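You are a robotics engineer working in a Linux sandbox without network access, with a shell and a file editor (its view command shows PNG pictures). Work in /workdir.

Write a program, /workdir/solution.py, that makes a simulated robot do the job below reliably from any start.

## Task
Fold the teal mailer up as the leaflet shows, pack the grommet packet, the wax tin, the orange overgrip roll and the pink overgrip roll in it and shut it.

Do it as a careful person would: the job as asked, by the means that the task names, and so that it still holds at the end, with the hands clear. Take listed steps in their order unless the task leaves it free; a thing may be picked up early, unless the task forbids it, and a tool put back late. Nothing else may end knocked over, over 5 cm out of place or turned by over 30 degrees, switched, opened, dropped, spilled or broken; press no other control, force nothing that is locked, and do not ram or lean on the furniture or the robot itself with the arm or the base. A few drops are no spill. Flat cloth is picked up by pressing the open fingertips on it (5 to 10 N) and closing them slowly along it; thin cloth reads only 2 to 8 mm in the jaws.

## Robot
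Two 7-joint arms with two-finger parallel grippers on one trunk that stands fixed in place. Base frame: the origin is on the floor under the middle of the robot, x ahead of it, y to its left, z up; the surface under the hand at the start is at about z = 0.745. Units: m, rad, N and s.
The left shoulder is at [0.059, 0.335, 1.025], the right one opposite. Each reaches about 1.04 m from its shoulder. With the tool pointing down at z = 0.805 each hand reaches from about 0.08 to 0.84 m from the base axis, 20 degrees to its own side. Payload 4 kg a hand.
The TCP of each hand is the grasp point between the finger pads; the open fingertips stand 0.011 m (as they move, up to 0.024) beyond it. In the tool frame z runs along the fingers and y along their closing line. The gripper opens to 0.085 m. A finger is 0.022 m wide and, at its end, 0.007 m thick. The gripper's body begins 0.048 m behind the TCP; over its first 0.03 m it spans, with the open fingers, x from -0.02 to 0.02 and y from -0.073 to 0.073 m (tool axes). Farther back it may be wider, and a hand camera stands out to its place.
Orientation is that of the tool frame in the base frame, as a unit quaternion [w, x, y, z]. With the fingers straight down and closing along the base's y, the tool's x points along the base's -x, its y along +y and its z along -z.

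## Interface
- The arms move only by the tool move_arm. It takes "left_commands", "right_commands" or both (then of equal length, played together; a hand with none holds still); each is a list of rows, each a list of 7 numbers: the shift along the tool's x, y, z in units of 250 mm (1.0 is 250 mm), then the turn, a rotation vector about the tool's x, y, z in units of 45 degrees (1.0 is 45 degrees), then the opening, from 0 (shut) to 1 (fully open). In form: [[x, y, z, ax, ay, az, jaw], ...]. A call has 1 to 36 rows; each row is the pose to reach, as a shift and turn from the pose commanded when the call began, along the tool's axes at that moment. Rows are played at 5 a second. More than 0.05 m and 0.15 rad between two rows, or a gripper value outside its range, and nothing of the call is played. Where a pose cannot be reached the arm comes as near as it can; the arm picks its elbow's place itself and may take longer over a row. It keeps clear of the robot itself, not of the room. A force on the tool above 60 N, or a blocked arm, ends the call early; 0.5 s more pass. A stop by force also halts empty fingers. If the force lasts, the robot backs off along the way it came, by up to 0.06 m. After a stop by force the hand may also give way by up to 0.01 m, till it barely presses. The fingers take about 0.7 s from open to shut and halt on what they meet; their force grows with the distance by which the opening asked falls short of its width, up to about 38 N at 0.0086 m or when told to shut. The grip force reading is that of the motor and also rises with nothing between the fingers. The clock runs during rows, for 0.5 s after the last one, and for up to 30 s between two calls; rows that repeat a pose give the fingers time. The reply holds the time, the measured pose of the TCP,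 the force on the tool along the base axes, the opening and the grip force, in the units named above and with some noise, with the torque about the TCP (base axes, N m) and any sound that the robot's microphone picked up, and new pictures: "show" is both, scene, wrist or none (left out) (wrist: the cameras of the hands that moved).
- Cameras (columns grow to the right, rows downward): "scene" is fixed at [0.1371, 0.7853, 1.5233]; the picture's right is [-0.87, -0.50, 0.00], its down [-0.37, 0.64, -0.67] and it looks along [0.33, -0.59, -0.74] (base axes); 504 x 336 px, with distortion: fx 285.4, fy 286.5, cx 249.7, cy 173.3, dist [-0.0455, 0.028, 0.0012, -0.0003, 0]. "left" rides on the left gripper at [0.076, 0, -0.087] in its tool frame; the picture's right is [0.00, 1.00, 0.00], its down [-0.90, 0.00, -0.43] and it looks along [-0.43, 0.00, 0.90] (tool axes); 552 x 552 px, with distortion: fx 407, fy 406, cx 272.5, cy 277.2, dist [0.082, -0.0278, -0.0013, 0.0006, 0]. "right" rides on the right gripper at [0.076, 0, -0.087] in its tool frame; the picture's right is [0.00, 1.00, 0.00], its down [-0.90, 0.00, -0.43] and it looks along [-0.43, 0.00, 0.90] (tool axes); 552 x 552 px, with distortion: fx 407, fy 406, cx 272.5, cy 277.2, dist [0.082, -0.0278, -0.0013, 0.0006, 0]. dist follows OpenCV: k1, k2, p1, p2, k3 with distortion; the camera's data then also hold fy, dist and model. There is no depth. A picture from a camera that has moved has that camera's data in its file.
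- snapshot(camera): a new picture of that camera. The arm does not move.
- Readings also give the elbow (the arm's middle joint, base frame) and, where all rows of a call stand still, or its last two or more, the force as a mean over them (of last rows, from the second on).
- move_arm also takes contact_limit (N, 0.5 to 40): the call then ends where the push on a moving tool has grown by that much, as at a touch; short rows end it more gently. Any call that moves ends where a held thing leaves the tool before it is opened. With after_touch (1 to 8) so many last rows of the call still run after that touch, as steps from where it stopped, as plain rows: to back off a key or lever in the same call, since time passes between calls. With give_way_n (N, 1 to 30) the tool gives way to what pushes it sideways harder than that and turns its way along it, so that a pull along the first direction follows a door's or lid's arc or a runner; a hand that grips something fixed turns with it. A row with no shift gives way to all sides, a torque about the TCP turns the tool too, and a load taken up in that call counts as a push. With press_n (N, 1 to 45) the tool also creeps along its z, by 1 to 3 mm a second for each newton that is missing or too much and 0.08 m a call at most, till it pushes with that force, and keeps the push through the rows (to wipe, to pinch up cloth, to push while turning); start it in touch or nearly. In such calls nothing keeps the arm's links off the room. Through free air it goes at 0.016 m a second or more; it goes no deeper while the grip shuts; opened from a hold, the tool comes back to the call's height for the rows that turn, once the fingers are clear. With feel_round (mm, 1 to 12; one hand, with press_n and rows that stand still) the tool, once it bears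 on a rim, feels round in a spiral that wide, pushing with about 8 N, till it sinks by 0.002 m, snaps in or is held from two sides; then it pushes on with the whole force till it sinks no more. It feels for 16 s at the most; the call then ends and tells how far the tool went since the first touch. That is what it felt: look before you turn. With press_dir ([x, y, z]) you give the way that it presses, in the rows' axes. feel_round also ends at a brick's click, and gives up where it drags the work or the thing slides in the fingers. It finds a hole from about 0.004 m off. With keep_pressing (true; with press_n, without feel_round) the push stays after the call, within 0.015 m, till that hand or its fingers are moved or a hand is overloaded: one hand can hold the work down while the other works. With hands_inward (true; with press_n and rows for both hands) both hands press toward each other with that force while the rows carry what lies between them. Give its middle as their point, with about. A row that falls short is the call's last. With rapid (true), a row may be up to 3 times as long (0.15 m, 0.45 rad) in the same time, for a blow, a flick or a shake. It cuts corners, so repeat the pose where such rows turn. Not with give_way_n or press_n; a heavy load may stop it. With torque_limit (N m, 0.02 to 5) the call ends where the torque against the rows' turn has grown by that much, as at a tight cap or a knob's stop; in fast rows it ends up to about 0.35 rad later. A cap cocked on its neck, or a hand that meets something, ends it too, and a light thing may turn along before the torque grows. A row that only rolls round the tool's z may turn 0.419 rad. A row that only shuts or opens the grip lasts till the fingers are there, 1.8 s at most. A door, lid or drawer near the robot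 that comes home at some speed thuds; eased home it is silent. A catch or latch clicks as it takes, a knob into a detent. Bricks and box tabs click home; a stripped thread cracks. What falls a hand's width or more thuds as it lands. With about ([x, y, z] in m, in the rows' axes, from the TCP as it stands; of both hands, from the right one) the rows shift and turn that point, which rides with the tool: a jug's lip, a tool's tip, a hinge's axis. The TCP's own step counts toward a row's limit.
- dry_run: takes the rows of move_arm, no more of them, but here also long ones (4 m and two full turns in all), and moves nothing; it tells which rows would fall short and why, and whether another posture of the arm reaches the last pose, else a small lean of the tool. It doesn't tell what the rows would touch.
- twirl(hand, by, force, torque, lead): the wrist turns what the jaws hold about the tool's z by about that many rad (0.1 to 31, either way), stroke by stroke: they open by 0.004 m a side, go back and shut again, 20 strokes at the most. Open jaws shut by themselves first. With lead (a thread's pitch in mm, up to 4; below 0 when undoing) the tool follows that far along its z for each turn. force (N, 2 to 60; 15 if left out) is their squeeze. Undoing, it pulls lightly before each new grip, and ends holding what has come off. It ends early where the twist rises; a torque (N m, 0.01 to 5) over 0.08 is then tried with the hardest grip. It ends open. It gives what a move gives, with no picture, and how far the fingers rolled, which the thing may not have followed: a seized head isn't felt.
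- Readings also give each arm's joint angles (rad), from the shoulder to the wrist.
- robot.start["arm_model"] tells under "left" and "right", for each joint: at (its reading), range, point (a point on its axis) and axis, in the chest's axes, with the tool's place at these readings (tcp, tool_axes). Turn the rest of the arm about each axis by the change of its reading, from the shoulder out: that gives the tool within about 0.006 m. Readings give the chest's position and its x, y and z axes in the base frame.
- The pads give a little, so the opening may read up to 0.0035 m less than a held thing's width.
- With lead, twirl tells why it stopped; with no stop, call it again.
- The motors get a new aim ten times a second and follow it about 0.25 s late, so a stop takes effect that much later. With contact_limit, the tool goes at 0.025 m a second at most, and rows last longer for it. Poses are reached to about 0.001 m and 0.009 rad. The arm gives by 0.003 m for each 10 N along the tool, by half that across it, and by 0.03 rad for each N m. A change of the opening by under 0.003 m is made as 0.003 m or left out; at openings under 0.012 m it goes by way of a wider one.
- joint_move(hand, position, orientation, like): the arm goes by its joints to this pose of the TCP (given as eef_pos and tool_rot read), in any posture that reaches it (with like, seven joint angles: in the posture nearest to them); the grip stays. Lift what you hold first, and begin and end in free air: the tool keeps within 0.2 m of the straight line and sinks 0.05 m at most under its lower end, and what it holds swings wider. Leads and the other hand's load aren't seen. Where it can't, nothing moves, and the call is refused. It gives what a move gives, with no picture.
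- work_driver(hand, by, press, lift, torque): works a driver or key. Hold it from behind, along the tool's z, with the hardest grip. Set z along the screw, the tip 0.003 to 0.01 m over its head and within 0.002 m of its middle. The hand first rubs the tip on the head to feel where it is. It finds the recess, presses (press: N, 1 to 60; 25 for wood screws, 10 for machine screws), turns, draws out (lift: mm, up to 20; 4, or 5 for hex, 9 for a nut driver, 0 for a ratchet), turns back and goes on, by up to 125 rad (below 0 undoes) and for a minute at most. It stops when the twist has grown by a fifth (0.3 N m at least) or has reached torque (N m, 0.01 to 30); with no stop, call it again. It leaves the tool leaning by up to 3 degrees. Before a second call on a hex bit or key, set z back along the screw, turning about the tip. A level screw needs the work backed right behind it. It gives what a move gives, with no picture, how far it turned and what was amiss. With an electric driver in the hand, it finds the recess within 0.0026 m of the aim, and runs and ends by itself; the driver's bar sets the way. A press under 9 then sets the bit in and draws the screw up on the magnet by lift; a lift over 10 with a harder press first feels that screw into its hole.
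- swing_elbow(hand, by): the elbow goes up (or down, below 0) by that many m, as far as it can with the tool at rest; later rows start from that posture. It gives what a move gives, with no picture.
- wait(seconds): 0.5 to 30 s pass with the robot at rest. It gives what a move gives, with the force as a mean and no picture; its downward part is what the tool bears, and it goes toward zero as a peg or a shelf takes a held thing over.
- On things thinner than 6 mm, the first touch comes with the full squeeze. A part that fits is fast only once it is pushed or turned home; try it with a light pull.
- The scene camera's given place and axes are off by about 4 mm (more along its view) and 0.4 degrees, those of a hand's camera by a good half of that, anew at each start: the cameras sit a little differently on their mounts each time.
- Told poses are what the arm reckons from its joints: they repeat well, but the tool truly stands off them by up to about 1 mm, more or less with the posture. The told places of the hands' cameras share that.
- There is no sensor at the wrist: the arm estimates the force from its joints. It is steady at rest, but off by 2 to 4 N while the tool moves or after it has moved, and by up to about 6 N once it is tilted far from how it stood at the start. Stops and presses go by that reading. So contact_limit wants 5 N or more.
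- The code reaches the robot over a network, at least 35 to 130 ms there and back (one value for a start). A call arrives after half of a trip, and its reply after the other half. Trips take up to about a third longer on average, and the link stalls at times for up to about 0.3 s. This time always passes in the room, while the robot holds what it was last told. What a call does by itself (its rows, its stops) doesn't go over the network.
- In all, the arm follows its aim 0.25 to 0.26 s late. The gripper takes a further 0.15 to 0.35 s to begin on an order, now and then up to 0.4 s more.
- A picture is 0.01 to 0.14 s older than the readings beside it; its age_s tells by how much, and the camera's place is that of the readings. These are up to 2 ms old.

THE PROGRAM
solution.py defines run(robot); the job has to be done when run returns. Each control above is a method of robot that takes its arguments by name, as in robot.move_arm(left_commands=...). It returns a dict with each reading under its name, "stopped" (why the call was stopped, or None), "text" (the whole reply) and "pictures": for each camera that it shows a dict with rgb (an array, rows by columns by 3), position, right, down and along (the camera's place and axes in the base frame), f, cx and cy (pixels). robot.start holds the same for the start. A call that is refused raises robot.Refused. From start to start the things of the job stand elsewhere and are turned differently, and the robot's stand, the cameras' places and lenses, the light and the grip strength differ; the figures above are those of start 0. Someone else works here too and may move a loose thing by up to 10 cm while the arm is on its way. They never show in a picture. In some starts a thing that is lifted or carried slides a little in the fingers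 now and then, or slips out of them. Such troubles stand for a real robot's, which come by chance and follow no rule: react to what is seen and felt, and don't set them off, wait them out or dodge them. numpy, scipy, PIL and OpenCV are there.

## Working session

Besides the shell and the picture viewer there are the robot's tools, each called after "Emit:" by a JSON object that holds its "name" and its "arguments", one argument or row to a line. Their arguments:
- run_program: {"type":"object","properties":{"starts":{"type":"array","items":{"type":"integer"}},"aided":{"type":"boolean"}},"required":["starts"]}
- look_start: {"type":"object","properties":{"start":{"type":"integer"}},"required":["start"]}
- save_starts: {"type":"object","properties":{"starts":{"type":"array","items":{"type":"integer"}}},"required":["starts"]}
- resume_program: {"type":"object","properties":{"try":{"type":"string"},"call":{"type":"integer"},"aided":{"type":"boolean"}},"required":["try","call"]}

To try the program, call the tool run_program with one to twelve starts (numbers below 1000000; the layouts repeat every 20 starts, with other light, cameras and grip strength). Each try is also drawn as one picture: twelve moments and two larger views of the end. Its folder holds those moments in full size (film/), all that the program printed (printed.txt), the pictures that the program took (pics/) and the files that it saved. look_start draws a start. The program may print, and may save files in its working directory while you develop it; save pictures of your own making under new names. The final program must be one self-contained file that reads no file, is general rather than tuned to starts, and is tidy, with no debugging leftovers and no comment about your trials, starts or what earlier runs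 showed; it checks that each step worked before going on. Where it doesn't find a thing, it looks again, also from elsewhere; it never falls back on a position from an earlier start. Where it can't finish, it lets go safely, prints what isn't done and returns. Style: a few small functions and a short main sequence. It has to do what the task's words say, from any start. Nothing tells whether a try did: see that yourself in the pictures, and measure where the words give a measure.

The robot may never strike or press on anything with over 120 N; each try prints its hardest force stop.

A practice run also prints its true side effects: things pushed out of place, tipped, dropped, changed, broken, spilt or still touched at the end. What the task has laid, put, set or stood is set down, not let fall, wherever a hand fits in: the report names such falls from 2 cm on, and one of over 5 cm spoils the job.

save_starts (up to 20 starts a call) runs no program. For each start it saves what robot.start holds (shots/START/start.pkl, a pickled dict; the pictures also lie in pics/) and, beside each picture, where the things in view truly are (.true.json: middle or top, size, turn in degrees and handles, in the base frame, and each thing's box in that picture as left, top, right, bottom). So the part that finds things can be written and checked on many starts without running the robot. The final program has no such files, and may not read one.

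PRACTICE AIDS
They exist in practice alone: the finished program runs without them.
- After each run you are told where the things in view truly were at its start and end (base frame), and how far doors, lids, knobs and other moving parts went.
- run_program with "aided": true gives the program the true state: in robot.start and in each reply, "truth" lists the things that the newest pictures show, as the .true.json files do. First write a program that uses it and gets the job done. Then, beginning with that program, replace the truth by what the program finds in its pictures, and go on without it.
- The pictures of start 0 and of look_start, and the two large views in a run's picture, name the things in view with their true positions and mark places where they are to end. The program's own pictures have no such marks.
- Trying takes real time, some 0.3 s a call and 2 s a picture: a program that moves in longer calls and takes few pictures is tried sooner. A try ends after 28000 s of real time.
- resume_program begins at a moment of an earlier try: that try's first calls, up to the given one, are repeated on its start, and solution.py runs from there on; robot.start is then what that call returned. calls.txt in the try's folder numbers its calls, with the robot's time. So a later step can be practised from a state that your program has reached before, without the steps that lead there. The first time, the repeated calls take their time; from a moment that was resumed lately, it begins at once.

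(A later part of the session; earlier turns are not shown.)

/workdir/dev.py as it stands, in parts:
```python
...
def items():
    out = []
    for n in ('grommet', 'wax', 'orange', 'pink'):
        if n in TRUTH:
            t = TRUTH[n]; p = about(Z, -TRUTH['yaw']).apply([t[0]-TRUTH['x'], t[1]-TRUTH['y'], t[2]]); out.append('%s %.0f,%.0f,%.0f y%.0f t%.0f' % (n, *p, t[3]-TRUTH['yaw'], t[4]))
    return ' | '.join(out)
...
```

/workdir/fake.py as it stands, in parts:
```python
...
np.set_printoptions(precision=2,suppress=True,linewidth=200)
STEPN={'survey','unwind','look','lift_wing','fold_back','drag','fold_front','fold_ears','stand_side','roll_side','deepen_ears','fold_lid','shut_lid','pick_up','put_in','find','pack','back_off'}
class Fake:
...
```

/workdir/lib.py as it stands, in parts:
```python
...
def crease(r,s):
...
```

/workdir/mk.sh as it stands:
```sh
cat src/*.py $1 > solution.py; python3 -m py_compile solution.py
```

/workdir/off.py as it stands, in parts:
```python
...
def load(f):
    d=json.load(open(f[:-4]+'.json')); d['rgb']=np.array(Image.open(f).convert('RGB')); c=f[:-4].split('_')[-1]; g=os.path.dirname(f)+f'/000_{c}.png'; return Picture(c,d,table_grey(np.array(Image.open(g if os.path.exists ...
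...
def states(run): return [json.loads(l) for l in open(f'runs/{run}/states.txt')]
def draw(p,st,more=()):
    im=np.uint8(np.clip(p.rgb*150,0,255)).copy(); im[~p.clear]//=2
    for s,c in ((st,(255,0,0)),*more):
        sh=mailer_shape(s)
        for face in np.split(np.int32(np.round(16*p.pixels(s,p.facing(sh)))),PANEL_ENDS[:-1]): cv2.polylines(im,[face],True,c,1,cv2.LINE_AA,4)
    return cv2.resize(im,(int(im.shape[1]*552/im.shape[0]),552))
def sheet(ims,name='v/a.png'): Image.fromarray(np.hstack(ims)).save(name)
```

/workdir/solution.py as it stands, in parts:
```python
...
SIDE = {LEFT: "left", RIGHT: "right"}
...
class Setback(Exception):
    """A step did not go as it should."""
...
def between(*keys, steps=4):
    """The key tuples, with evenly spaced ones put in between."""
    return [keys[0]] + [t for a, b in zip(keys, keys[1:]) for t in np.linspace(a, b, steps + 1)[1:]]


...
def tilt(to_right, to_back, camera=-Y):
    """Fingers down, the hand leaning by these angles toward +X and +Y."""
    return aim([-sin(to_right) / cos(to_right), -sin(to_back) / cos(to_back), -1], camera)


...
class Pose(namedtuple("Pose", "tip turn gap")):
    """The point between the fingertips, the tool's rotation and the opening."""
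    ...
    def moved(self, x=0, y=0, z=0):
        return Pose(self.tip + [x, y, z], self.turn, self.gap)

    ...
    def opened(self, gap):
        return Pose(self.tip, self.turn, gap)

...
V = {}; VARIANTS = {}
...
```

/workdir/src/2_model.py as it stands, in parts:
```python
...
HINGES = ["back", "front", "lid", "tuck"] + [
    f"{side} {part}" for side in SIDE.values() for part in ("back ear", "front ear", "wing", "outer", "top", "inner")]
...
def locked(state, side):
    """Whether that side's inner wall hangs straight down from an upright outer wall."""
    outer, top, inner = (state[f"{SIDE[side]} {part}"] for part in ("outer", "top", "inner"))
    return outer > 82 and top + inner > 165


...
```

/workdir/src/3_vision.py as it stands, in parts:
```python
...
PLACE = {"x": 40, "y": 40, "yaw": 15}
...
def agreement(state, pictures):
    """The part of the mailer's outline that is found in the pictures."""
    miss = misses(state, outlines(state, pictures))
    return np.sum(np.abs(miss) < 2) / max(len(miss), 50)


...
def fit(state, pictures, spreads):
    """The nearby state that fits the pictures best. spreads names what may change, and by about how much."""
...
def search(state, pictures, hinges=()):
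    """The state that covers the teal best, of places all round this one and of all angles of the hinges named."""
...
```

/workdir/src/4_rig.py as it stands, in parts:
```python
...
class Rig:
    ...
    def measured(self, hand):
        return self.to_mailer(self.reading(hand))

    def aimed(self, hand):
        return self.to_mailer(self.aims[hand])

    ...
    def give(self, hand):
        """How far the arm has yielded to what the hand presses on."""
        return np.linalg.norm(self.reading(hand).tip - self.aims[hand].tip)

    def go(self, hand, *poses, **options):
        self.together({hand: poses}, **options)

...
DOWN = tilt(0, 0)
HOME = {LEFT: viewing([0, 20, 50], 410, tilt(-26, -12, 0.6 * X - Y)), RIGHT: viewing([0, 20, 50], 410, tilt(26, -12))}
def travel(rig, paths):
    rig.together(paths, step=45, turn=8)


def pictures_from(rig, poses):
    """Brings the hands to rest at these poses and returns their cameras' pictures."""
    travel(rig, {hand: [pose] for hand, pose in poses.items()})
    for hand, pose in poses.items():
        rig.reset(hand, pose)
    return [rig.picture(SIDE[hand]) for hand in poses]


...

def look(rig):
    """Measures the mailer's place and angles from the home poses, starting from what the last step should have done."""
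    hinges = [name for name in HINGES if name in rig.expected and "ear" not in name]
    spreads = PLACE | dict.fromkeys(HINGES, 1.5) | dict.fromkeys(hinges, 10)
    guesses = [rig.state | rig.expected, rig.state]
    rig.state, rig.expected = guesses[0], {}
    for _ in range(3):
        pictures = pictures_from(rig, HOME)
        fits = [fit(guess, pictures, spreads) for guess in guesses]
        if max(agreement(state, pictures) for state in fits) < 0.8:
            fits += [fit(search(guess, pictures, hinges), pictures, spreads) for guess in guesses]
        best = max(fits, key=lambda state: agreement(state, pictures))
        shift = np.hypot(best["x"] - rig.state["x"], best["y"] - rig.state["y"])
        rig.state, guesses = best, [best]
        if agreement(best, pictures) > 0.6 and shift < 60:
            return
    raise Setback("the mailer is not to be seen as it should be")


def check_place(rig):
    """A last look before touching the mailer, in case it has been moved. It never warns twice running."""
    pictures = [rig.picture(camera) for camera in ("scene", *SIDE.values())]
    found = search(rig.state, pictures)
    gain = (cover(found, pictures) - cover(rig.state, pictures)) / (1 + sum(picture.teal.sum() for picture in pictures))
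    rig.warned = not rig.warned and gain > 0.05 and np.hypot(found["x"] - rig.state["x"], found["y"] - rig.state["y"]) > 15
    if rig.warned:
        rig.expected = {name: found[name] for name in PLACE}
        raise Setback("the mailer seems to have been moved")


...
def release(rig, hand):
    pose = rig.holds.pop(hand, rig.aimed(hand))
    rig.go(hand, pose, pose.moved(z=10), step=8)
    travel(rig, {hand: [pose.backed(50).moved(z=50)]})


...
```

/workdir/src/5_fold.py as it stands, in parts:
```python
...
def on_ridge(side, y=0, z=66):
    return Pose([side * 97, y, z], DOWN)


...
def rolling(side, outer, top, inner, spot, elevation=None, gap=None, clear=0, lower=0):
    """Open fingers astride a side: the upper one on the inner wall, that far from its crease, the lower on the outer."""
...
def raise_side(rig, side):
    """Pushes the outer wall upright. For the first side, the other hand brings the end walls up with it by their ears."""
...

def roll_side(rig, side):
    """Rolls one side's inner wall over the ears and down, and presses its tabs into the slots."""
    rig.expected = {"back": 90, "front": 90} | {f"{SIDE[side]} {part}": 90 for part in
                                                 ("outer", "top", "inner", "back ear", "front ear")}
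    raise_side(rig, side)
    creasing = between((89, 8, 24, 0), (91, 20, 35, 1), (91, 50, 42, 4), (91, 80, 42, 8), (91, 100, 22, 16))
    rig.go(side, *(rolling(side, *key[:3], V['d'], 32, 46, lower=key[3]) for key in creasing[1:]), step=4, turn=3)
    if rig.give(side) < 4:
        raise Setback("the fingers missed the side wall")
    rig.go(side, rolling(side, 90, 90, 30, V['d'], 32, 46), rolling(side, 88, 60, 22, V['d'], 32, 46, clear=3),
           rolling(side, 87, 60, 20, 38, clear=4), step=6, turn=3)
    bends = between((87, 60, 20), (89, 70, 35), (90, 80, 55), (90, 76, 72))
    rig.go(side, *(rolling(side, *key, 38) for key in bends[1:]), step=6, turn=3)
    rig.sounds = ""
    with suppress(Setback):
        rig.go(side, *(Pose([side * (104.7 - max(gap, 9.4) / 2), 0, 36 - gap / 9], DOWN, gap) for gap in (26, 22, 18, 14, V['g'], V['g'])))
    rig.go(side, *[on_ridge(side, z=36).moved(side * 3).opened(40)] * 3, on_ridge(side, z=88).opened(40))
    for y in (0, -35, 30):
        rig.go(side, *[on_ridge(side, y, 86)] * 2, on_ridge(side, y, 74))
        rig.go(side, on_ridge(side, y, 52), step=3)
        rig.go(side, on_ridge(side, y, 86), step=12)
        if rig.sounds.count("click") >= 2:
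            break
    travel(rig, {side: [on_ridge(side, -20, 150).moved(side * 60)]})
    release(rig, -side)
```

```bash
cd /workdir && W=260 ./lg 049_start17 '.' | sed -n '22,70p'
```

```text
#33 lift_wing:672 L[-164 210 108] d[-0.2 0.3 0.1] g0 F[-1 -1 -2] Rhold F[12 -5 35]
#34 release:602 R[25 200 19] d[-0.1 0 0.2] g0 F[3 2 0]
#35 release:603 R[50 191 101] d[0.1 -0.1 0.2] g0 F[3 0 0]
#36 look:562 L[-113 -53 304] d[-0.9 0.2 -0.1] g0 F[1 0 0] R[121 -56 300] d[-0.1 -0.2 0.4] g0 F[2 1 -1]
==look #40 t=56 cpu=0.4 TRUE x=366 y=119 yaw=-108 | ERR x+0.0 y-0.1 yaw-0.0 lW+37.1
 joints [-1.538, 0.508, -1.824, 1.909, 0.04, 1.178, 2.649] [0.053, 0.5292, 1.3959] [-0.681, 0.194, -1.953, 1.976, 0.499, 0.829, 1.281] [0.11, -0.389, 1.4389]
#41 fold_back:691 L[-151 180 57] d[0.3 0.3 0.3] g39 F[1 0 0] R[-20 -10 44] d[-0.2 0 0.2] g0 F[0 0 -1]
#45 hold:587 R[-20 -10 11] d[-0.1 0.3 -0.1] g0 F[2 1 -2]
#46 hold:591 R[-20 -10 8] d[-1.1 0.6 8.3] g0 F[5 -2 14]
#47 hold:591 R[-20 -10 8] d[-2.1 1 16.5] g0 F[8 -2 28]
#48 hold:591 R[-20 -10 8] d[-2.3 1.1 18.9] g0 F[10 -3 34]
#49 pinch:617 L[-109 179 19] d[-0.2 -0.6 1.2] g39 F[0 -1 2] Rhold F[9 -3 34]
#50 pinch:618 L[-109 179 18] d[-0.1 -0.3 0.4] g3 F[0 -1 0] Rhold F[9 -3 34]
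#51 fold_back:695 L[-115 50 113] d[-0.4 0.4 -0.2] g3 F[3 4 -5] Rhold F[9 -3 34]
#52 release:602 R[-20 -10 19] d[0.3 0.5 -0.2] g0 F[1 0 -2]
#53 release:603 R[4 -21 101] d[0.1 -0.2 0.1] g0 F[3 2 -1]
#54 fold_back:697 R[202 -115 239] d[0.1 0.5 -0.5] g0 F[1 3 -3]
#55 fold_back:698 L[-112 94 112] d[-0.1 -0 0] g3 F[2 -1 1]
#56 fold_back:699 L[-165 63 123] d[-0.4 -0.3 -0.3] g34 F[2 0 0]
#57 look:562 L[-113 -53 304] d[-0.7 0.1 -0.2] g0 F[0 0 -1] R[121 -56 299] d[-0.3 -0.3 -0] g0 F[3 0 -1]
==look #61 t=96 cpu=1.7 TRUE x=380 y=91 yaw=-93 L=1 lbe=-1 lW=7 rfe=1 | ERR x-0.2 y+0.2 yaw+0.3 B+60.6 lW+20.5
 joints [-1.367, 0.75, -1.974, 1.908, 0.332, 1.232, 2.26] [0.1029, 0.6101, 1.337] [0.096, -0.126, -0.89, 1.984, -0.035, 0.749, 1.792] [0.004, -0.3429, 1.4421]
#62 drag:709 L[-165 87 119] d[0.8 -0.3 -0] g36 F[2 -1 1]
#66 pinch:617 L[-113 112 105] d[-0.1 0.2 -0.1] g36 F[1 -1 1]
#67 pinch:618 L[-113 111 105] d[-0.1 -0.6 -0.2] g0 F[1 -1 1]
#68 back_off:631 L[-113 112 105] d[0.3 0.2 -0.1] g14 F[1 -1 1]
#69 back_off:631 L[-175 82 120] d[-0.5 -0.3 -0.2] g14 F[3 -1 0]
#70 back_off:631 L[-193 75 185] d[-0.4 -0 0.2] g14 F[2 -1 0]
#71 look:562 L[-113 -53 304] d[-0.5 0 0.2] g0 F[1 0 0] R[122 -56 299] d[0 -0.3 -0.7] g0 F[1 0 -2]
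#76 look:562 L[-113 -54 304] d[-0.2 -0.6 -0.3] g0 F[-1 -1 0] R[121 -55 299] d[-0.9 0.4 0] g0 F[2 2 -2]
==look #80 t=121 cpu=1.8 TRUE x=372 y=74 yaw=-96 B=57 lbe=-1 lfe=1 lW=6 rbe=-1 rfe=1 | ERR x+0.6 y-0.4 yaw-0.2 lW+21.5
 joints [-1.503, 0.579, -2.101, 2.032, 0.223, 1.031, 2.061] [0.0612, 0.556, 1.3802] [-0.346, -0.246, -0.817, 2.042, -0.557, 0.911, 2.773] [-0.0432, -0.301, 1.4319]
#81 drag:709 L[-165 93 117] d[0.8 -0.3 -0.4] g37 F[1 -1 1]
#85 pinch:617 L[-112 117 103] d[0.6 -0.2 -0.3] g37 F[1 -1 0]
#86 pinch:618 L[-113 118 103] d[0.1 0.4 -0.1] g0 F[2 -2 1]
#87 back_off:631 L[-112 118 103] d[0.3 0.2 -0.1] g14 F[2 -2 1]
#88 back_off:631 L[-175 91 120] d[-0.6 0.2 -0.3] g14 F[2 -1 0]
#89 back_off:631 L[-193 83 185] d[-0.2 0.3 0] g14 F[2 0 0]
#90 look:562 L[-113 -53 304] d[-0.2 0.1 0.1] g0 F[0 0 0] R[122 -56 299] d[0 -0.6 -0.5] g0 F[1 1 -2]
#95 look:562 L[-113 -53 304] d[-0.4 -0.2 -0.4] g0 F[0 -1 0] R[121 -56 300] d[-0.3 -0.3 0.4] g0 F[0 1 -1]
==look #99 t=147 cpu=1.9 TRUE x=366 y=58 yaw=-100 B=54 lbe=-1 lfe=1 lW=5 rbe=-1 rfe=1 | ERR x+0.2 y+0.5 yaw+0.1 lW+22.8
 joints [-1.445, 0.557, -2.053, 2.011, 0.194, 1.031, 2.133] [0.0729, 0.5481, 1.385] [-0.209, -0.3, -0.698, 2.084, -0.534, 0.904, 2.679] [-0.067, -0.3101, 1.425]
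```

```bash
cd /workdir && cat off.py; ls runs/049_start17/pics | head -40; head -c 600 runs/049_start17/calls.txt
```

```text
import json,glob,os,time,sys
from PIL import Image
from solution import *
np.set_printoptions(precision=1,suppress=True,linewidth=200)
def load(f):
    d=json.load(open(f[:-4]+'.json')); d['rgb']=np.array(Image.open(f).convert('RGB')); c=f[:-4].split('_')[-1]; g=os.path.dirname(f)+f'/000_{c}.png'; return Picture(c,d,table_grey(np.array(Image.open(g if os.path.exists(g) else f).convert('RGB'))))
def groups(run):
    "yields (kind,[files]) in order"
    F=sorted(glob.glob(f'runs/{run}/pics/*.png'),key=lambda f:int(os.path.basename(f).split('_')[0])); F=[f for f in F if not os.path.basename(f).startswith('000')]; i=0
    while i<len(F):
        n=3 if 'scene' in F[i] else 2
        yield ('check' if n==3 else 'look',F[i:i+n]); i+=n
def states(run): return [json.loads(l) for l in open(f'runs/{run}/states.txt')]
def draw(p,st,more=()):
    im=np.uint8(np.clip(p.rgb*150,0,255)).copy(); im[~p.clear]//=2
    for s,c in ((st,(255,0,0)),*more):
        sh=mailer_shape(s)
        for face in np.split(np.int32(np.round(16*p.pixels(s,p.facing(sh)))),PANEL_ENDS[:-1]): cv2.polylines(im,[face],True,c,1,cv2.LINE_AA,4)
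    return cv2.resize(im,(int(im.shape[1]*552/im.shape[0]),552))
def sheet(ims,name='v/a.png'): Image.fromarray(np.hstack(ims)).save(name)
000_left.json
000_left.png
000_right.json
000_right.png
000_scene.json
000_scene.png
007_left.json
007_left.png
008_right.json
008_right.png
013_left.json
013_left.png
014_right.json
014_right.png
019_left.json
019_left.png
020_right.json
020_right.png
022_scene.json
022_scene.png
023_left.json
023_left.png
024_right.json
024_right.png
047_left.json
047_left.png
048_right.json
048_right.png
051_scene.json
051_scene.png
052_left.json
052_left.png
053_right.json
053_right.png
074_left.json
074_left.png
075_right.json
075_right.png
078_scene.json
078_scene.png
1 2.4 s joint_move
2 4.8 s joint_move
3 7.8 s move_arm
4 8.6 s joint_move
5 9.3 s joint_move
6 9.4 s snapshot
7 9.5 s snapshot
8 12.4 s move_arm
9 13.2 s joint_move
10 14.0 s joint_move
11 14.1 s snapshot
12 14.2 s snapshot
13 16.6 s move_arm
14 17.6 s joint_move
15 18.4 s joint_move
16 18.5 s snapshot
17 18.6 s snapshot
18 23.4 s move_arm
19 23.4 s snapshot
20 23.5 s snapshot
21 23.6 s snapshot
22 25.4 s move_arm
23 26.9 s move_arm
24 28.5 s move_arm
25 29.7 s move_arm
26 31.2 s move_arm
27 32.6 s move_arm
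28 33.3 s move_arm
29 34.7 s move_arm
30 39.9 s move_arm
31 42.0 s move_arm
32 45.2 s m
```

```bash
cd /workdir && cat > t1.py <<'EOF'
from off import *
run='049_start17'; S=states(run); s=S[2]; print(s['call'], s['expected'], {k:round(v,1) for k,v in s['state'].items() if abs(v)>2})
P=[load(f'runs/{run}/pics/{n}.png') for n in ('074_left','075_right')]
hinges=[n for n in HINGES if n in s['expected'] and 'ear' not in n]
spreads=PLACE|dict.fromkeys(HINGES,1.5)|dict.fromkeys(hinges,10)
g=s['before']|s['expected']
def sh(t,st): print(t,{k:round(v,1) for k,v in st.items() if abs(v)>2 and 'camera' not in k},round(agreement(st,P),2))
f=fit(g,P,spreads); sh('fit',f); sh('fit2',fit(f,P,spreads))
a=search(g,P); sh('search',a); f2=fit(a,P,spreads); sh('fit',f2)
a=search(g,P,hinges); sh('searchH',a); f3=fit(a,P,spreads); sh('fit',f3)
sheet([draw(p,f2,[(f3,(255,255,0))]) for p in P])
EOF
python3 t1.py
```

```text
61 {'back': 62, 'lid': 0, 'left wing': 5} {'back': 60.6, 'left wing': 27.7, 'x': 379.8, 'y': 91.2, 'yaw': -92.7}
fit {'back': np.float64(69.8), 'left wing': np.float64(6.6), 'x': np.float64(368.8), 'y': np.float64(103.7), 'yaw': np.float64(-101.2)} 0.2
fit2 {'back': np.float64(61.4), 'left wing': np.float64(6.5), 'x': np.float64(379.8), 'y': np.float64(91.4), 'yaw': np.float64(-92.6)} 0.97
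search {'back': 62, 'left wing': 5, 'x': 386.0, 'y': 88.9, 'yaw': -93.0} 0.28
fit {'back': np.float64(61.1), 'left wing': np.float64(6.3), 'x': np.float64(379.8), 'y': np.float64(91.4), 'yaw': np.float64(-92.6)} 0.97
searchH {'back': 60.0, 'left wing': 30.0, 'x': 386.0, 'y': 88.9, 'yaw': -93.0} 0.26
fit {'back': np.float64(60.6), 'left wing': np.float64(27.7), 'x': np.float64(379.8), 'y': np.float64(91.2), 'yaw': np.float64(-92.7)} 0.93
```

View /workdir/v/a.png

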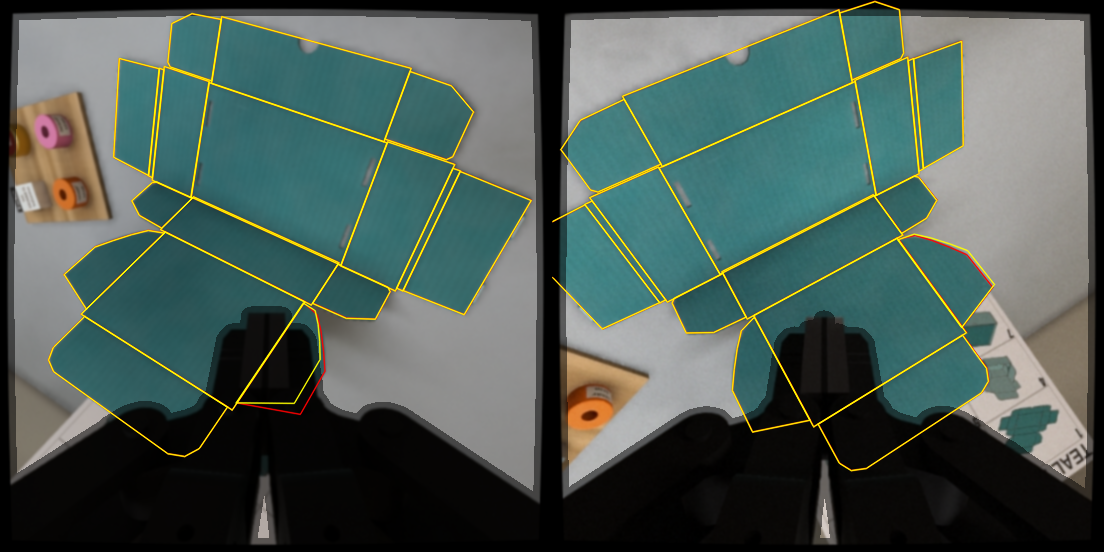

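```bash
cd /workdir && python3 - <<'EOF'
p='src/5_fold.py'; s=open(p).read()
s=s.replace("V['d']","14")
a=s.index('def roll_side')
s=s[:a]+'''def squeeze_side(rig, side):
    """Squeezes the inner wall against the outer one. Rolling the shut hand outward lifts the tabs over the floor."""
    upright = Pose([side * 99.8, 0, V['z']], DOWN)
    for slant in (V['s'], 18, 21):
        leaning = Pose([side * 97, 0, V['z']], tilt(-side * slant, 0), 23 + slant)
        rig.go(side, leaning, step=4, turn=3)
        with suppress(Setback):
            rig.go(side, leaning.opened(0), upright, upright, turn=3)
        if rig.measured(side).gap < 12:
            rig.go(side, upright, upright.moved(z=-V['p']), step=2, turn=3)
            return
    raise Setback("the inner wall does not go down")


def press_ridge(rig, side):
    """Presses on the side's top till both tabs have clicked home."""
    rig.go(side, *[rig.aimed(side).opened(36)] * 3, on_ridge(side, z=88).opened(36))
    for y in (0, -35, 30):
        rig.go(side, *[on_ridge(side, y, 86)] * 2, on_ridge(side, y, 74))
        if rig.measured(side).gap > 3:
            raise Setback("the inner wall has sprung up again")
        rig.go(side, on_ridge(side, y, 52), step=3)
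        rig.go(side, on_ridge(side, y, 86), step=12)
        if rig.sounds.count("click") >= 2:
            break


def roll_side(rig, side):
    """Rolls one side's inner wall over the ears and down, and presses its tabs into the slots."""
    rig.expected = {"back": 90, "front": 90} | {f"{SIDE[side]} {part}": 90 for part in
                                                 ("outer", "top", "inner", "back ear", "front ear")}
    raise_side(rig, side)
    creasing = between((89, 8, 24, 0), (91, 20, 35, 1), (91, 50, 42, 4), (91, 80, 42, 8), (91, 100, 22, 16))
    rig.go(side, *(rolling(side, *key[:3], 14, 32, 46, lower=key[3]) for key in creasing[1:]), step=4, turn=3)
    if rig.give(side) < 4:
        raise Setback("the fingers missed the side wall")
    rig.go(side, rolling(side, 90, 90, 30, 14, 32, 46), rolling(side, 88, 60, 22, 14, 32, 46, clear=3),
           rolling(side, 87, 60, 20, 38, clear=4), step=6, turn=3)
    bends = between((87, 60, 20), (89, 70, 35), (90, 80, 55), (90, 76, 72))
    rig.go(side, *(rolling(side, *key, 38) for key in bends[1:]), step=6, turn=3)
    rig.sounds = ""
    squeeze_side(rig, side)
    press_ridge(rig, side)
    travel(rig, {side: [on_ridge(side, -20, 150).moved(side * 60)]})
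    release(rig, -side)

'''
open(p,'w').write(s)
p='src/4_rig.py'; s=open(p).read()
a=s.index('def look(rig)'); b=s.index('def check_place')
s=s[:a]+'''def best_fit(guesses, pictures, hinges):
    """Fits the guesses as they are; failing that, at other places, and then also with other angles of these hinges."""
    spreads, fits = PLACE | dict.fromkeys(HINGES, 1.5) | dict.fromkeys(hinges, 10), []
    for searched in (None, (), hinges):
        fits += [fit(guess if searched is None else search(guess, pictures, searched), pictures, spreads) for guess in guesses]
        best = max(fits, key=lambda state: agreement(state, pictures))
        if agreement(best, pictures) > 0.8:
            break
    return best


def look(rig):
    """Measures the mailer's place and angles from the home poses, starting from what the last step should have done."""
    hinges = [name for name in HINGES if name in rig.expected and "ear" not in name]
    guesses = [rig.state | rig.expected, rig.state]
    rig.state, rig.expected = guesses[0], {}
    for _ in range(3):
        pictures = pictures_from(rig, HOME)
        best = best_fit(guesses, pictures, hinges)
        shift = np.hypot(best["x"] - rig.state["x"], best["y"] - rig.state["y"])
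        rig.state, guesses = best, [best]
        if agreement(best, pictures) > 0.6 and shift < 60:
            return
    raise Setback("the mailer is not to be seen as it should be")


'''+s[b:]
open(p,'w').write(s)
EOF
sed -i "s/'roll_side','deepen_ears'/'roll_side','squeeze_side'/" fake.py
sh mk.sh; echo "V=dict(z=25,s=21,p=3)" >> solution.py; python3 fake.py c sides 0 | tail -12; grep -n "" runs/049_start7/calls.txt | sed -n '160,170p'; grep -E "^==look" runs/049_start*/log.txt | cut -c1-60 | grep -E "#1[0-9][0-9]|#2[0-2]"
```

```text
The mailer is folded, packed and shut.
layout 0 (0.356, 0.292, -71.0) 79 calls 684 rows
   look lj7 0.09@572, maxy -0.83@572, rj7 0.13@572
   stand_side-1 maxy -0.87@794
   roll_side-1 lj6 0.18@875, lj7 0.04@875, maxy -0.85@875, gap r link-rW 6.80@888
   squeeze_side-1 hands 13.75@851
   stand_side1 gap l link-L 8.00@787
   roll_side1 rj6 0.18@886, rj7 0.14@887, hands 29.33@886, gap l link-L 8.00@875
   squeeze_side1 rerr -37.77@851, rj4 0.00@851, rj6 0.11@851, hands 8.61@849
160:160 300.8 s move_arm
161:161 302.0 s move_arm
162:162 304.9 s move_arm
163:163 306.6 s joint_move
164:164 307.4 s joint_move
165:165 307.5 s snapshot
166:166 307.6 s snapshot
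167:167 311.5 s move_arm
168:168 311.6 s snapshot
169:169 311.7 s snapshot
170:170 311.8 s snapshot
runs/049_start0/log.txt:==look #121 t=193 cpu=0.5 TRUE x=454
runs/049_start0/log.txt:==look #145 t=232 cpu=0.4 TRUE x=455
runs/049_start0/log.txt:==look #165 t=271 cpu=0.5 TRUE x=456
runs/049_start0/log.txt:==look #186 t=312 cpu=0.4 TRUE x=456
runs/049_start0/log.txt:==look #213 t=365 cpu=0.4 TRUE x=457
runs/049_start10/log.txt:==look #118 t=216 cpu=0.4 TRUE x=45
runs/049_start10/log.txt:==look #139 t=260 cpu=0.4 TRUE x=45
runs/049_start10/log.txt:==look #167 t=316 cpu=0.4 TRUE x=45
runs/049_start10/log.txt:==look #197 t=374 cpu=1.7 TRUE x=47
runs/049_start10/log.txt:==look #210 t=394 cpu=1.6 TRUE x=45
runs/049_start10/log.txt:==look #228 t=424 cpu=0.4 TRUE x=46
runs/049_start7/log.txt:==look #118 t=210 cpu=0.4 TRUE x=454
runs/049_start7/log.txt:==look #139 t=254 cpu=0.4 TRUE x=455
runs/049_start7/log.txt:==look #166 t=307 cpu=0.4 TRUE x=455
runs/049_start7/log.txt:==look #195 t=359 cpu=1.7 TRUE x=457
runs/049_start7/log.txt:==look #224 t=413 cpu=1.8 TRUE x=460
```

```bash
cd /workdir && python3 - <<'EOF'
p='src/5_fold.py'; s=open(p).read()
a=s.index('def squeeze_side'); b=s.index('def press_ridge')
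s=s[:a]+'''def squeeze_side(rig, side):
    """Squeezes the inner wall against the outer one, low down, so that its tabs slide over the floor."""
    def gripping(gap, slant=0):
        return Pose([side * (104.7 - max(gap, 9.7) / 2), 0, V['z']], tilt(side * slant, 0), gap)
    rig.go(side, gripping(33), step=4, turn=3)
    for path in ([gripping(gap) for gap in (28, 23, 18, 13, 0)], *[[gripping(0, -7), gripping(0, 9)]] * 2):
        with suppress(Setback):
            rig.go(side, *path, gripping(0), turn=3)
        if rig.measured(side).gap < 12:
            rig.go(side, gripping(0), gripping(0).moved(z=-V['p']), step=2, turn=3)
            return
    raise Setback("the inner wall does not go down")


'''+s[b:]
open(p,'w').write(s)
EOF
cat > res.py <<'EOF'
"res.py RUN CALL [more python]: builds solution.py for a resume at that look"
import sys,json,os,glob
run,call=sys.argv[1],int(sys.argv[2]); os.system('sh mk.sh dev.py')
st=[json.loads(l) for l in open(f'runs/{run}/states.txt')]; st=[s for s in st if s['call']<=call][-1]
open('solution.py','a').write('RESUME = %r\n'%{k:round(v,3) for k,v in st['state'].items()}+'\n'.join(sys.argv[3:])+'\n')
print('state from call',st['call'])
EOF
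python3 res.py 049_start7 166 "VARIANTS={0:dict(z=12,p=3)}" "SHOW={'raise_side','roll_side','squeeze_side','press_ridge','fold_lid','shut_lid'}" "MAXSET=1"
```

```text
state from call 166
```

Emit:
{"name": "resume_program", "arguments": {
  "try": "049_start7",
  "call": 166,
  "aided": true
}}

```text
start 7: the program ran to its end; ended at 561 s after 150 calls; force stops 0; side effects: none; picture: runs/050_start7/film.png
truly, at the start (base frame, m): teal mailer middle [0.459, 0.258, 0.746], turned -84.0 degrees; grommet packet middle [0.373, -0.117, 0.765], turned 87.0 degrees; teal mailer inside top [0.463, 0.258, 0.748], turned -84.0 degrees; wax tin middle [0.384, -0.034, 0.764], turned 83.0 degrees; orange overgrip roll middle [0.472, -0.13, 0.767], turned 83.0 degrees; pink overgrip roll middle [0.483, -0.046, 0.767], turned 103.0 degrees; teal mailer left outer wall middle [0.446, 0.392, 0.746], turned to 0.0 degrees (shut 90.0, open 0.0); teal mailer left back ear middle [0.543, 0.396, 0.746], turned to 0.0 degrees (shut 90.0, open 0.0); teal mailer left wall top middle [0.443, 0.427, 0.746], turned to 0.0 degrees (shut 90.0, open 0.0); teal mailer back wall middle [0.557, 0.267, 0.746], turned to -0.0 degrees (shut 90.0, open 0.0); teal mailer left inner wall middle [0.439, 0.461, 0.746], turned to 0.0 degrees (shut 90.0, open 0.0); teal mailer left front ear middle [0.35, 0.377, 0.746], turned to -0.0 degrees (shut 90.0, open 0.0); teal mailer left lid wing middle [0.643, 0.392, 0.746], turned to 0.0 degrees (shut 90.0, open 0.0); teal mailer front wall middle [0.362, 0.248, 0.746], turned to 0.0 degrees (shut 90.0, open 0.0); teal mailer lid middle [0.653, 0.277, 0.746], turned to 0.0 degrees (shut 90.0, open 0.0); order board middle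 [0.426, -0.082, 0.749], turned 83.0 degrees
truly, at the end (base frame, m): teal mailer middle [0.471, 0.29, 0.746], turned -80.0 degrees; teal mailer inside top [0.475, 0.29, 0.748], turned -80.0 degrees; wax tin middle [0.384, -0.034, 0.764], turned 83.0 degrees; orange overgrip roll middle [0.472, -0.13, 0.767], turned 83.0 degrees; pink overgrip roll middle [0.483, -0.046, 0.767], turned 103.0 degrees; teal mailer left inner wall middle [0.449, 0.414, 0.81], turned to 71.4 degrees (shut 90.0, open 0.0); teal mailer right front ear middle [0.439, 0.174, 0.786], turned to 73.8 degrees (shut 90.0, open 0.0); teal mailer left wall top middle [0.445, 0.439, 0.791], turned to 37.3 degrees (shut 90.0, open 0.0); teal mailer left front ear middle [0.402, 0.384, 0.786], turned to 79.8 degrees (shut 90.0, open 0.0); teal mailer left lid wing middle [0.584, 0.427, 0.856], turned to -3.2 degrees (shut 90.0, open 0.0); teal mailer right lid wing middle [0.624, 0.199, 0.857], turned to -1.5 degrees (shut 90.0, open 0.0); teal mailer tuck flap middle [0.651, 0.321, 0.934], turned to 0.1 degrees (shut 90.0, open 0.0); teal mailer right back ear middle [0.546, 0.194, 0.787], turned to 77.0 degrees (shut 90.0, open 0.0); teal mailer front wall middle [0.393, 0.276, 0.775], turned to 67.2 degrees (shut 90.0, open 0.0); teal mailer lid middle [0.602, 0.313, 0.856], turned to -0.6 degrees (shut 90.0, open 0.0); teal mailer left back ear middle [0.509, 0.402, 0.788], turned to 81.2 degrees (shut 90.0, open 0.0)
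truly, parts that move: teal mailer left outer wall turns from 90 (shut) to 0 (open) degrees: 0 at the start, 0 to 94.1 on the way, 40.7 at the end; teal mailer left back ear turns from 90 (shut) to 0 (open) degrees: 0 at the start, -1.2 to 155.1 on the way, 81.2 at the end; teal mailer left wall top turns from 90 (shut) to 0 (open) degrees: 0 at the start, -0.6 to 68 on the way, 37.3 at the end; teal mailer back wall turns from 90 (shut) to 0 (open) degrees: -0 at the start, -0.1 to 95.8 on the way, 58.7 at the end; teal mailer left inner wall turns from 90 (shut) to 0 (open) degrees: 0 at the start, 0 to 122.3 on the way, 71.4 at the end; teal mailer left front ear turns from 90 (shut) to 0 (open) degrees: -0 at the start, -1 to 157.7 on the way, 79.8 at the end; teal mailer left lid wing turns from 90 (shut) to 0 (open) degrees: 0 at the start, -4.6 to 79.2 on the way, -3.2 at the end; teal mailer front wall turns from 90 (shut) to 0 (open) degrees: 0 at the start, 0 to 91.9 on the way, 67.2 at the end
Setback in 'roll_side': the fingers missed the ears.
```

```bash
cd /workdir; W=300 ./lg 050 'raise_side|roll_side|squeeze|press_r|^==look' | sed -e 's/TRUE x=[0-9]* y=[0-9]* yaw=-[0-9]*/T/; s/B=54 F=62 lbe=81//' | head -22; ls runs/050_start7/pics | head -30
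```

```text
--- 050_start7
==look #8 t=310 cpu=0.5 T lbe=81 lfe=80 lW=6 lO=44 lI=20 rbe=77 rfe=81 | ERR x-0.4 y-0.9 yaw+0.4
#9 raise_side:834 L[-223 0 65] d[-0 0.3 -0.3] g20 F[0 -2 1] q[-1.557, 1.838, -1.775, 1.335, 0.789, 1.691, 3.061] R[109 5 101] d[-0.1 0.2 0] g80 F[0 1 1] T lbe=81 lfe=80 lW=6 lO=44 lI=20 rbe=77 rfe=81
#13 raise_side:836 L[-183 0 43] d[0.3 -0.5 -0.4] g20 F[-1 -2 1] q[-1.559, 1.883, -1.735, 1.452, 0.824, 1.585, 3.014] R[109 5 80] d[0.2 -0.2 -1] g80 F[1 3 2] T lbe=81 lfe=80 lW=6 lO=44 lI=20 rbe=77 rfe=81
#14 raise_side:837 L[-110 0 65] d[-0.4 -0.1 0.1] g46 F[-2 -2 0] R[109 1 50] d[-0.4 0.8 3.7] g16 F[1 0 5] T lbe=81 lfe=90 lW=6 lO=90 lT=4 lI=22 rbe=77 rfe=81
#15 raise_side:838 R[107 4 44] d[-1.8 3.8 12.3] g18 F[2 0 17] T lbe=81 lfe=90 lW=-5 lO=90 lT=4 lI=22 rbe=78 rfe=82 rW=-1
#16 roll_side:877 L[-94 0 36] d[0.7 0.3 14.5] g52 F[2 -1 28] Rhold F[1 -1 15] T lbe=81 lfe=90 lW=-4 lO=90 lT=68 lI=55 rbe=80 rfe=83 rW=-1
#17 roll_side:880 L[-86 0 59] d[-0.1 0.2 0] g62 F[0 -2 1] Rhold F[1 -1 15] T lbe=81 lfe=90 lW=-4 lO=88 lT=62 lI=41 rbe=80 rfe=84 rW=-1
#18 roll_side:883 L[-90 0 34] d[-0.6 -0 1.1] g30 F[1 1 3] Rhold F[0 -1 16] T lbe=81 lfe=90 lW=-4 lO=90 lT=67 lI=79 rbe=80 rfe=84 rW=-1
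#19 squeeze_side:848 L[-89 0 13] d[-0.3 -0.2 1.2] g33 F[-1 0 2] Rhold F[-1 -1 15] T F=91 lbe=81 lfe=90 lW=-4 lO=90 lT=67 lI=89 rbe=80 rfe=84 rW=-1
#20 squeeze_side:851 L[-100 -1 12] d[-0.5 -0.7 -0.1] g9 F[0 0 -1] Rhold F[0 -1 15] T F=91 lbe=81 lfe=90 lW=-4 lO=90 lT=67 lI=113 rbe=80 rfe=83 rW=-1
#21 squeeze_side:853 L[-100 -1 11] d[-0.5 -0.8 2.5] g9 F[1 -1 5] Rhold F[-1 -1 15] T F=91 lbe=81 lfe=90 lW=-4 lO=90 lT=67 lI=113 rbe=80 rfe=83 rW=-1
#22 press_ridge:860 L[-97 0 89] d[-0.5 -0.1 0.7] g36 F[1 0 -1] Rhold F[2 1 14] T tilt=3 F=91 lbe=81 lfe=89 lW=-4 lO=62 lT=39 lI=66 rbe=80 rfe=84 rW=-1 rO=4
#23 press_ridge:862 L[-97 0 74] d[-0.3 -0.3 0.4] g0 F[1 0 0] Rhold F[1 2 15] T tilt=1 F=91 lbe=81 lfe=88 lW=-4 lO=50 lT=42 lI=73 rbe=79 rfe=83 rW=-1 rO=1
#24 press_ridge:865 L[-97 0 66] d[0 -0.3 13.7] g0 F[0 -5 28] Rhold F[1 2 14] T F=91 lbe=81 lfe=88 lW=-4 lO=50 lT=42 lI=79 rbe=78 rfe=82 rW=-1
#25 press_ridge:866 L[-98 0 86] d[-0.7 -0.4 0.4] g0 F[2 1 0] Rhold F[1 1 14] T F=91 lbe=81 lfe=88 lW=-4 lO=50 lT=38 lI=64 rbe=78 rfe=82 rW=-1
#26 press_ridge:862 L[-97 -35 74] d[-0.1 -0.5 0.2] g0 F[1 -2 0] Rhold F[1 1 15] T F=91 lbe=81 lfe=88 lW=-4 lO=50 lT=41 lI=72 rbe=78 rfe=82 rW=-1
#27 press_ridge:865 L[-97 -35 65] d[-0.5 -0.2 13.5] g0 F[-2 -4 31] Rhold F[0 2 14] T F=91 lbe=81 lfe=88 lW=-4 lO=50 lT=41 lI=79 rbe=78 rfe=82 rW=-1
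#28 press_ridge:866 L[-97 -35 86] d[-0.4 0.2 0.1] g0 F[2 -1 -1] Rhold F[1 1 14] T F=91 lbe=81 lfe=88 lW=-4 lO=50 lT=38 lI=64 rbe=78 rfe=82 rW=-1
#29 press_ridge:862 L[-97 30 75] d[-0.1 -0.3 0.8] g0 F[0 -1 1] Rhold F[1 1 13] T F=91 lbe=81 lfe=88 lW=-4 lO=50 lT=41 lI=72 rbe=78 rfe=82 rW=-1
#30 press_ridge:865 L[-97 30 66] d[0.5 -0.1 14] g0 F[-1 -6 29] Rhold F[1 2 13] T F=91 lbe=81 lfe=88 lW=-4 lO=49 lT=42 lI=79 rbe=78 rfe=82 rW=-1
#31 press_ridge:866 L[-97 30 86] d[-0.1 -0.2 0.5] g0 F[3 -2 0] Rhold F[2 1 14] T tilt=1 F=91 L=-9 lbe=81 lfe=88 lW=-4 lO=49 lT=39 lI=66 rbe=78 rfe=82 rW=-1 rO=1
199_right.json
199_right.png
200_scene.json
200_scene.png
201_left.json
201_left.png
202_right.json
202_right.png
206_left.json
206_left.png
207_right.json
207_right.png
208_scene.json
208_scene.png
209_scene.json
209_scene.png
210_left.json
210_left.png
211_right.json
211_right.png
212_scene.json
212_scene.png
213_scene.json
213_scene.png
214_scene.json
214_scene.png
215_scene.json
215_scene.png
216_scene.json
216_scene.png
```

```bash
cd /workdir && python3 - <<'EOF'
p='src/5_fold.py'; s=open(p).read()
a=s.index('def roll_side')
s=s[:a]+'''def crease_top(rig, side):
    """Bends the narrow top inward. A hold on the ears is eased meanwhile, since it leans the end walls into the way."""
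    def creasing(*keys):
        return [rolling(side, *key[:3], 14, 32, 46, lower=key[3]) for key in between(*keys)[1:]]
    firm = rig.aimed(-side)
    rig.go(side, *creasing((89, 8, 24, 0), (91, 20, 35, 1), (91, 50, 42, 4)), step=4, turn=3)
    rig.go(-side, firm if locked(rig.state, -side) else rig.holds[-side].moved(z=1), step=6)
    rig.go(side, *creasing((91, 50, 42, 4), (91, 80, 42, 8), (91, 100, 22, 14)), step=4, turn=3)
    if rig.give(side) < 4:
        raise Setback("the fingers missed the side wall")
    rig.go(-side, firm, step=4)
    rig.go(side, *creasing((91, 100, 22, 14), (90, 90, 24, 2)), step=4, turn=3)


def roll_side(rig, side):
    """Rolls one side's inner wall over the ears and down, and presses its tabs into the slots."""
    rig.expected = {"back": 90, "front": 90} | {f"{SIDE[side]} {part}": 90 for part in
                                                 ("outer", "top", "inner", "back ear", "front ear")}
    raise_side(rig, side)
    crease_top(rig, side)
    bends = between((90, 85, 28), (90, 80, 55), (90, 76, 72))
    rig.go(side, *(rolling(side, *key, 38) for key in bends), step=5, turn=3)
    rig.sounds = ""
    squeeze_side(rig, side)
    press_ridge(rig, side)
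    travel(rig, {side: [on_ridge(side, -20, 150).moved(side * 60)]})
    release(rig, -side)

'''
open(p,'w').write(s)
EOF
python3 res.py 049_start7 166 "VARIANTS={0:dict(z=12,p=3)}" "SHOW={'raise_side','roll_side','crease_top','squeeze_side','press_ridge','fold_lid','shut_lid'}" "MAXSET=1" "STOP=lambda rig: rig.reply['time']>330 and not locked(rig.state,LEFT)"
```

```text
state from call 166
```

Emit:
{"name": "resume_program", "arguments": {
  "try": "049_start7",
  "call": 166,
  "aided": true
}}

```text
start 7: the program ran to its end; ended at 373 s after 43 calls; force stops 0; side effects: none; picture: runs/051_start7/film.png
truly, at the start (base frame, m): teal mailer middle [0.459, 0.258, 0.746], turned -84.0 degrees; grommet packet middle [0.373, -0.117, 0.765], turned 87.0 degrees; teal mailer inside top [0.463, 0.258, 0.748], turned -84.0 degrees; wax tin middle [0.384, -0.034, 0.764], turned 83.0 degrees; orange overgrip roll middle [0.472, -0.13, 0.767], turned 83.0 degrees; pink overgrip roll middle [0.483, -0.046, 0.767], turned 103.0 degrees; teal mailer left outer wall middle [0.446, 0.392, 0.746], turned to 0.0 degrees (shut 90.0, open 0.0); teal mailer left back ear middle [0.543, 0.396, 0.746], turned to 0.0 degrees (shut 90.0, open 0.0); teal mailer left wall top middle [0.443, 0.427, 0.746], turned to 0.0 degrees (shut 90.0, open 0.0); teal mailer back wall middle [0.557, 0.267, 0.746], turned to -0.0 degrees (shut 90.0, open 0.0); teal mailer left inner wall middle [0.439, 0.461, 0.746], turned to 0.0 degrees (shut 90.0, open 0.0); teal mailer left front ear middle [0.35, 0.377, 0.746], turned to -0.0 degrees (shut 90.0, open 0.0); teal mailer left lid wing middle [0.643, 0.392, 0.746], turned to 0.0 degrees (shut 90.0, open 0.0);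 teal mailer front wall middle [0.362, 0.248, 0.746], turned to 0.0 degrees (shut 90.0, open 0.0); teal mailer lid middle [0.653, 0.277, 0.746], turned to 0.0 degrees (shut 90.0, open 0.0); order board middle [0.426, -0.082, 0.749], turned 83.0 degrees
truly, at the end (base frame, m): teal mailer middle [0.458, 0.321, 0.746], turned -81.0 degrees; grommet packet middle [0.373, -0.117, 0.765], turned 87.0 degrees; teal mailer inside top [0.462, 0.322, 0.748], turned -81.0 degrees; wax tin middle [0.384, -0.034, 0.764], turned 83.0 degrees; orange overgrip roll middle [0.472, -0.13, 0.767], turned 83.0 degrees; pink overgrip roll middle [0.483, -0.046, 0.767], turned 103.0 degrees; teal mailer left inner wall middle [0.44, 0.435, 0.813], turned to 58.1 degrees (shut 90.0, open 0.0); teal mailer right lid wing middle [0.601, 0.227, 0.861], turned to -1.5 degrees (shut 90.0, open 0.0); teal mailer right front ear middle [0.425, 0.206, 0.785], turned to 74.8 degrees (shut 90.0, open 0.0); teal mailer left wall top middle [0.435, 0.464, 0.797], turned to 49.0 degrees (shut 90.0, open 0.0); teal mailer left lid wing middle [0.565, 0.455, 0.861], turned to -3.5 degrees (shut 90.0, open 0.0); teal mailer left front ear middle [0.392, 0.417, 0.786], turned to 80.1 degrees (shut 90.0, open 0.0); teal mailer tuck flap middle [0.624, 0.348, 0.943], turned to 0.1 degrees (shut 90.0, open 0.0); teal mailer right back ear middle [0.529, 0.222, 0.786], turned to 71.6 degrees (shut 90.0, open 0.0); teal mailer lid middle [0.581, 0.341, 0.86], turned to -1.1 degrees (shut 90.0, open 0.0); teal mailer left outer wall middle [0.438, 0.444, 0.77], turned to 48.5 degrees (shut 90.0, open 0.0)
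truly, parts that move: teal mailer left outer wall turns from 90 (shut) to 0 (open) degrees: 0 at the start, 0 to 90.4 on the way, 48.5 at the end; teal mailer left back ear turns from 90 (shut) to 0 (open) degrees: 0 at the start, 0 to 82 on the way, 82 at the end; teal mailer left wall top turns from 90 (shut) to 0 (open) degrees: 0 at the start, -0.3 to 98.8 on the way, 49 at the end; teal mailer back wall turns from 90 (shut) to 0 (open) degrees: -0 at the start, -0 to 91.9 on the way, 63.4 at the end; teal mailer left inner wall turns from 90 (shut) to 0 (open) degrees: 0 at the start, 0 to 110.7 on the way, 58.1 at the end; teal mailer left front ear turns from 90 (shut) to 0 (open) degrees: -0 at the start, -0 to 90 on the way, 80.1 at the end; teal mailer left lid wing turns from 90 (shut) to 0 (open) degrees: 0 at the start, -4.7 to 5.6 on the way, -3.5 at the end; teal mailer front wall turns from 90 (shut) to 0 (open) degrees: 0 at the start, 0 to 92 on the way, 68.2 at the end
```

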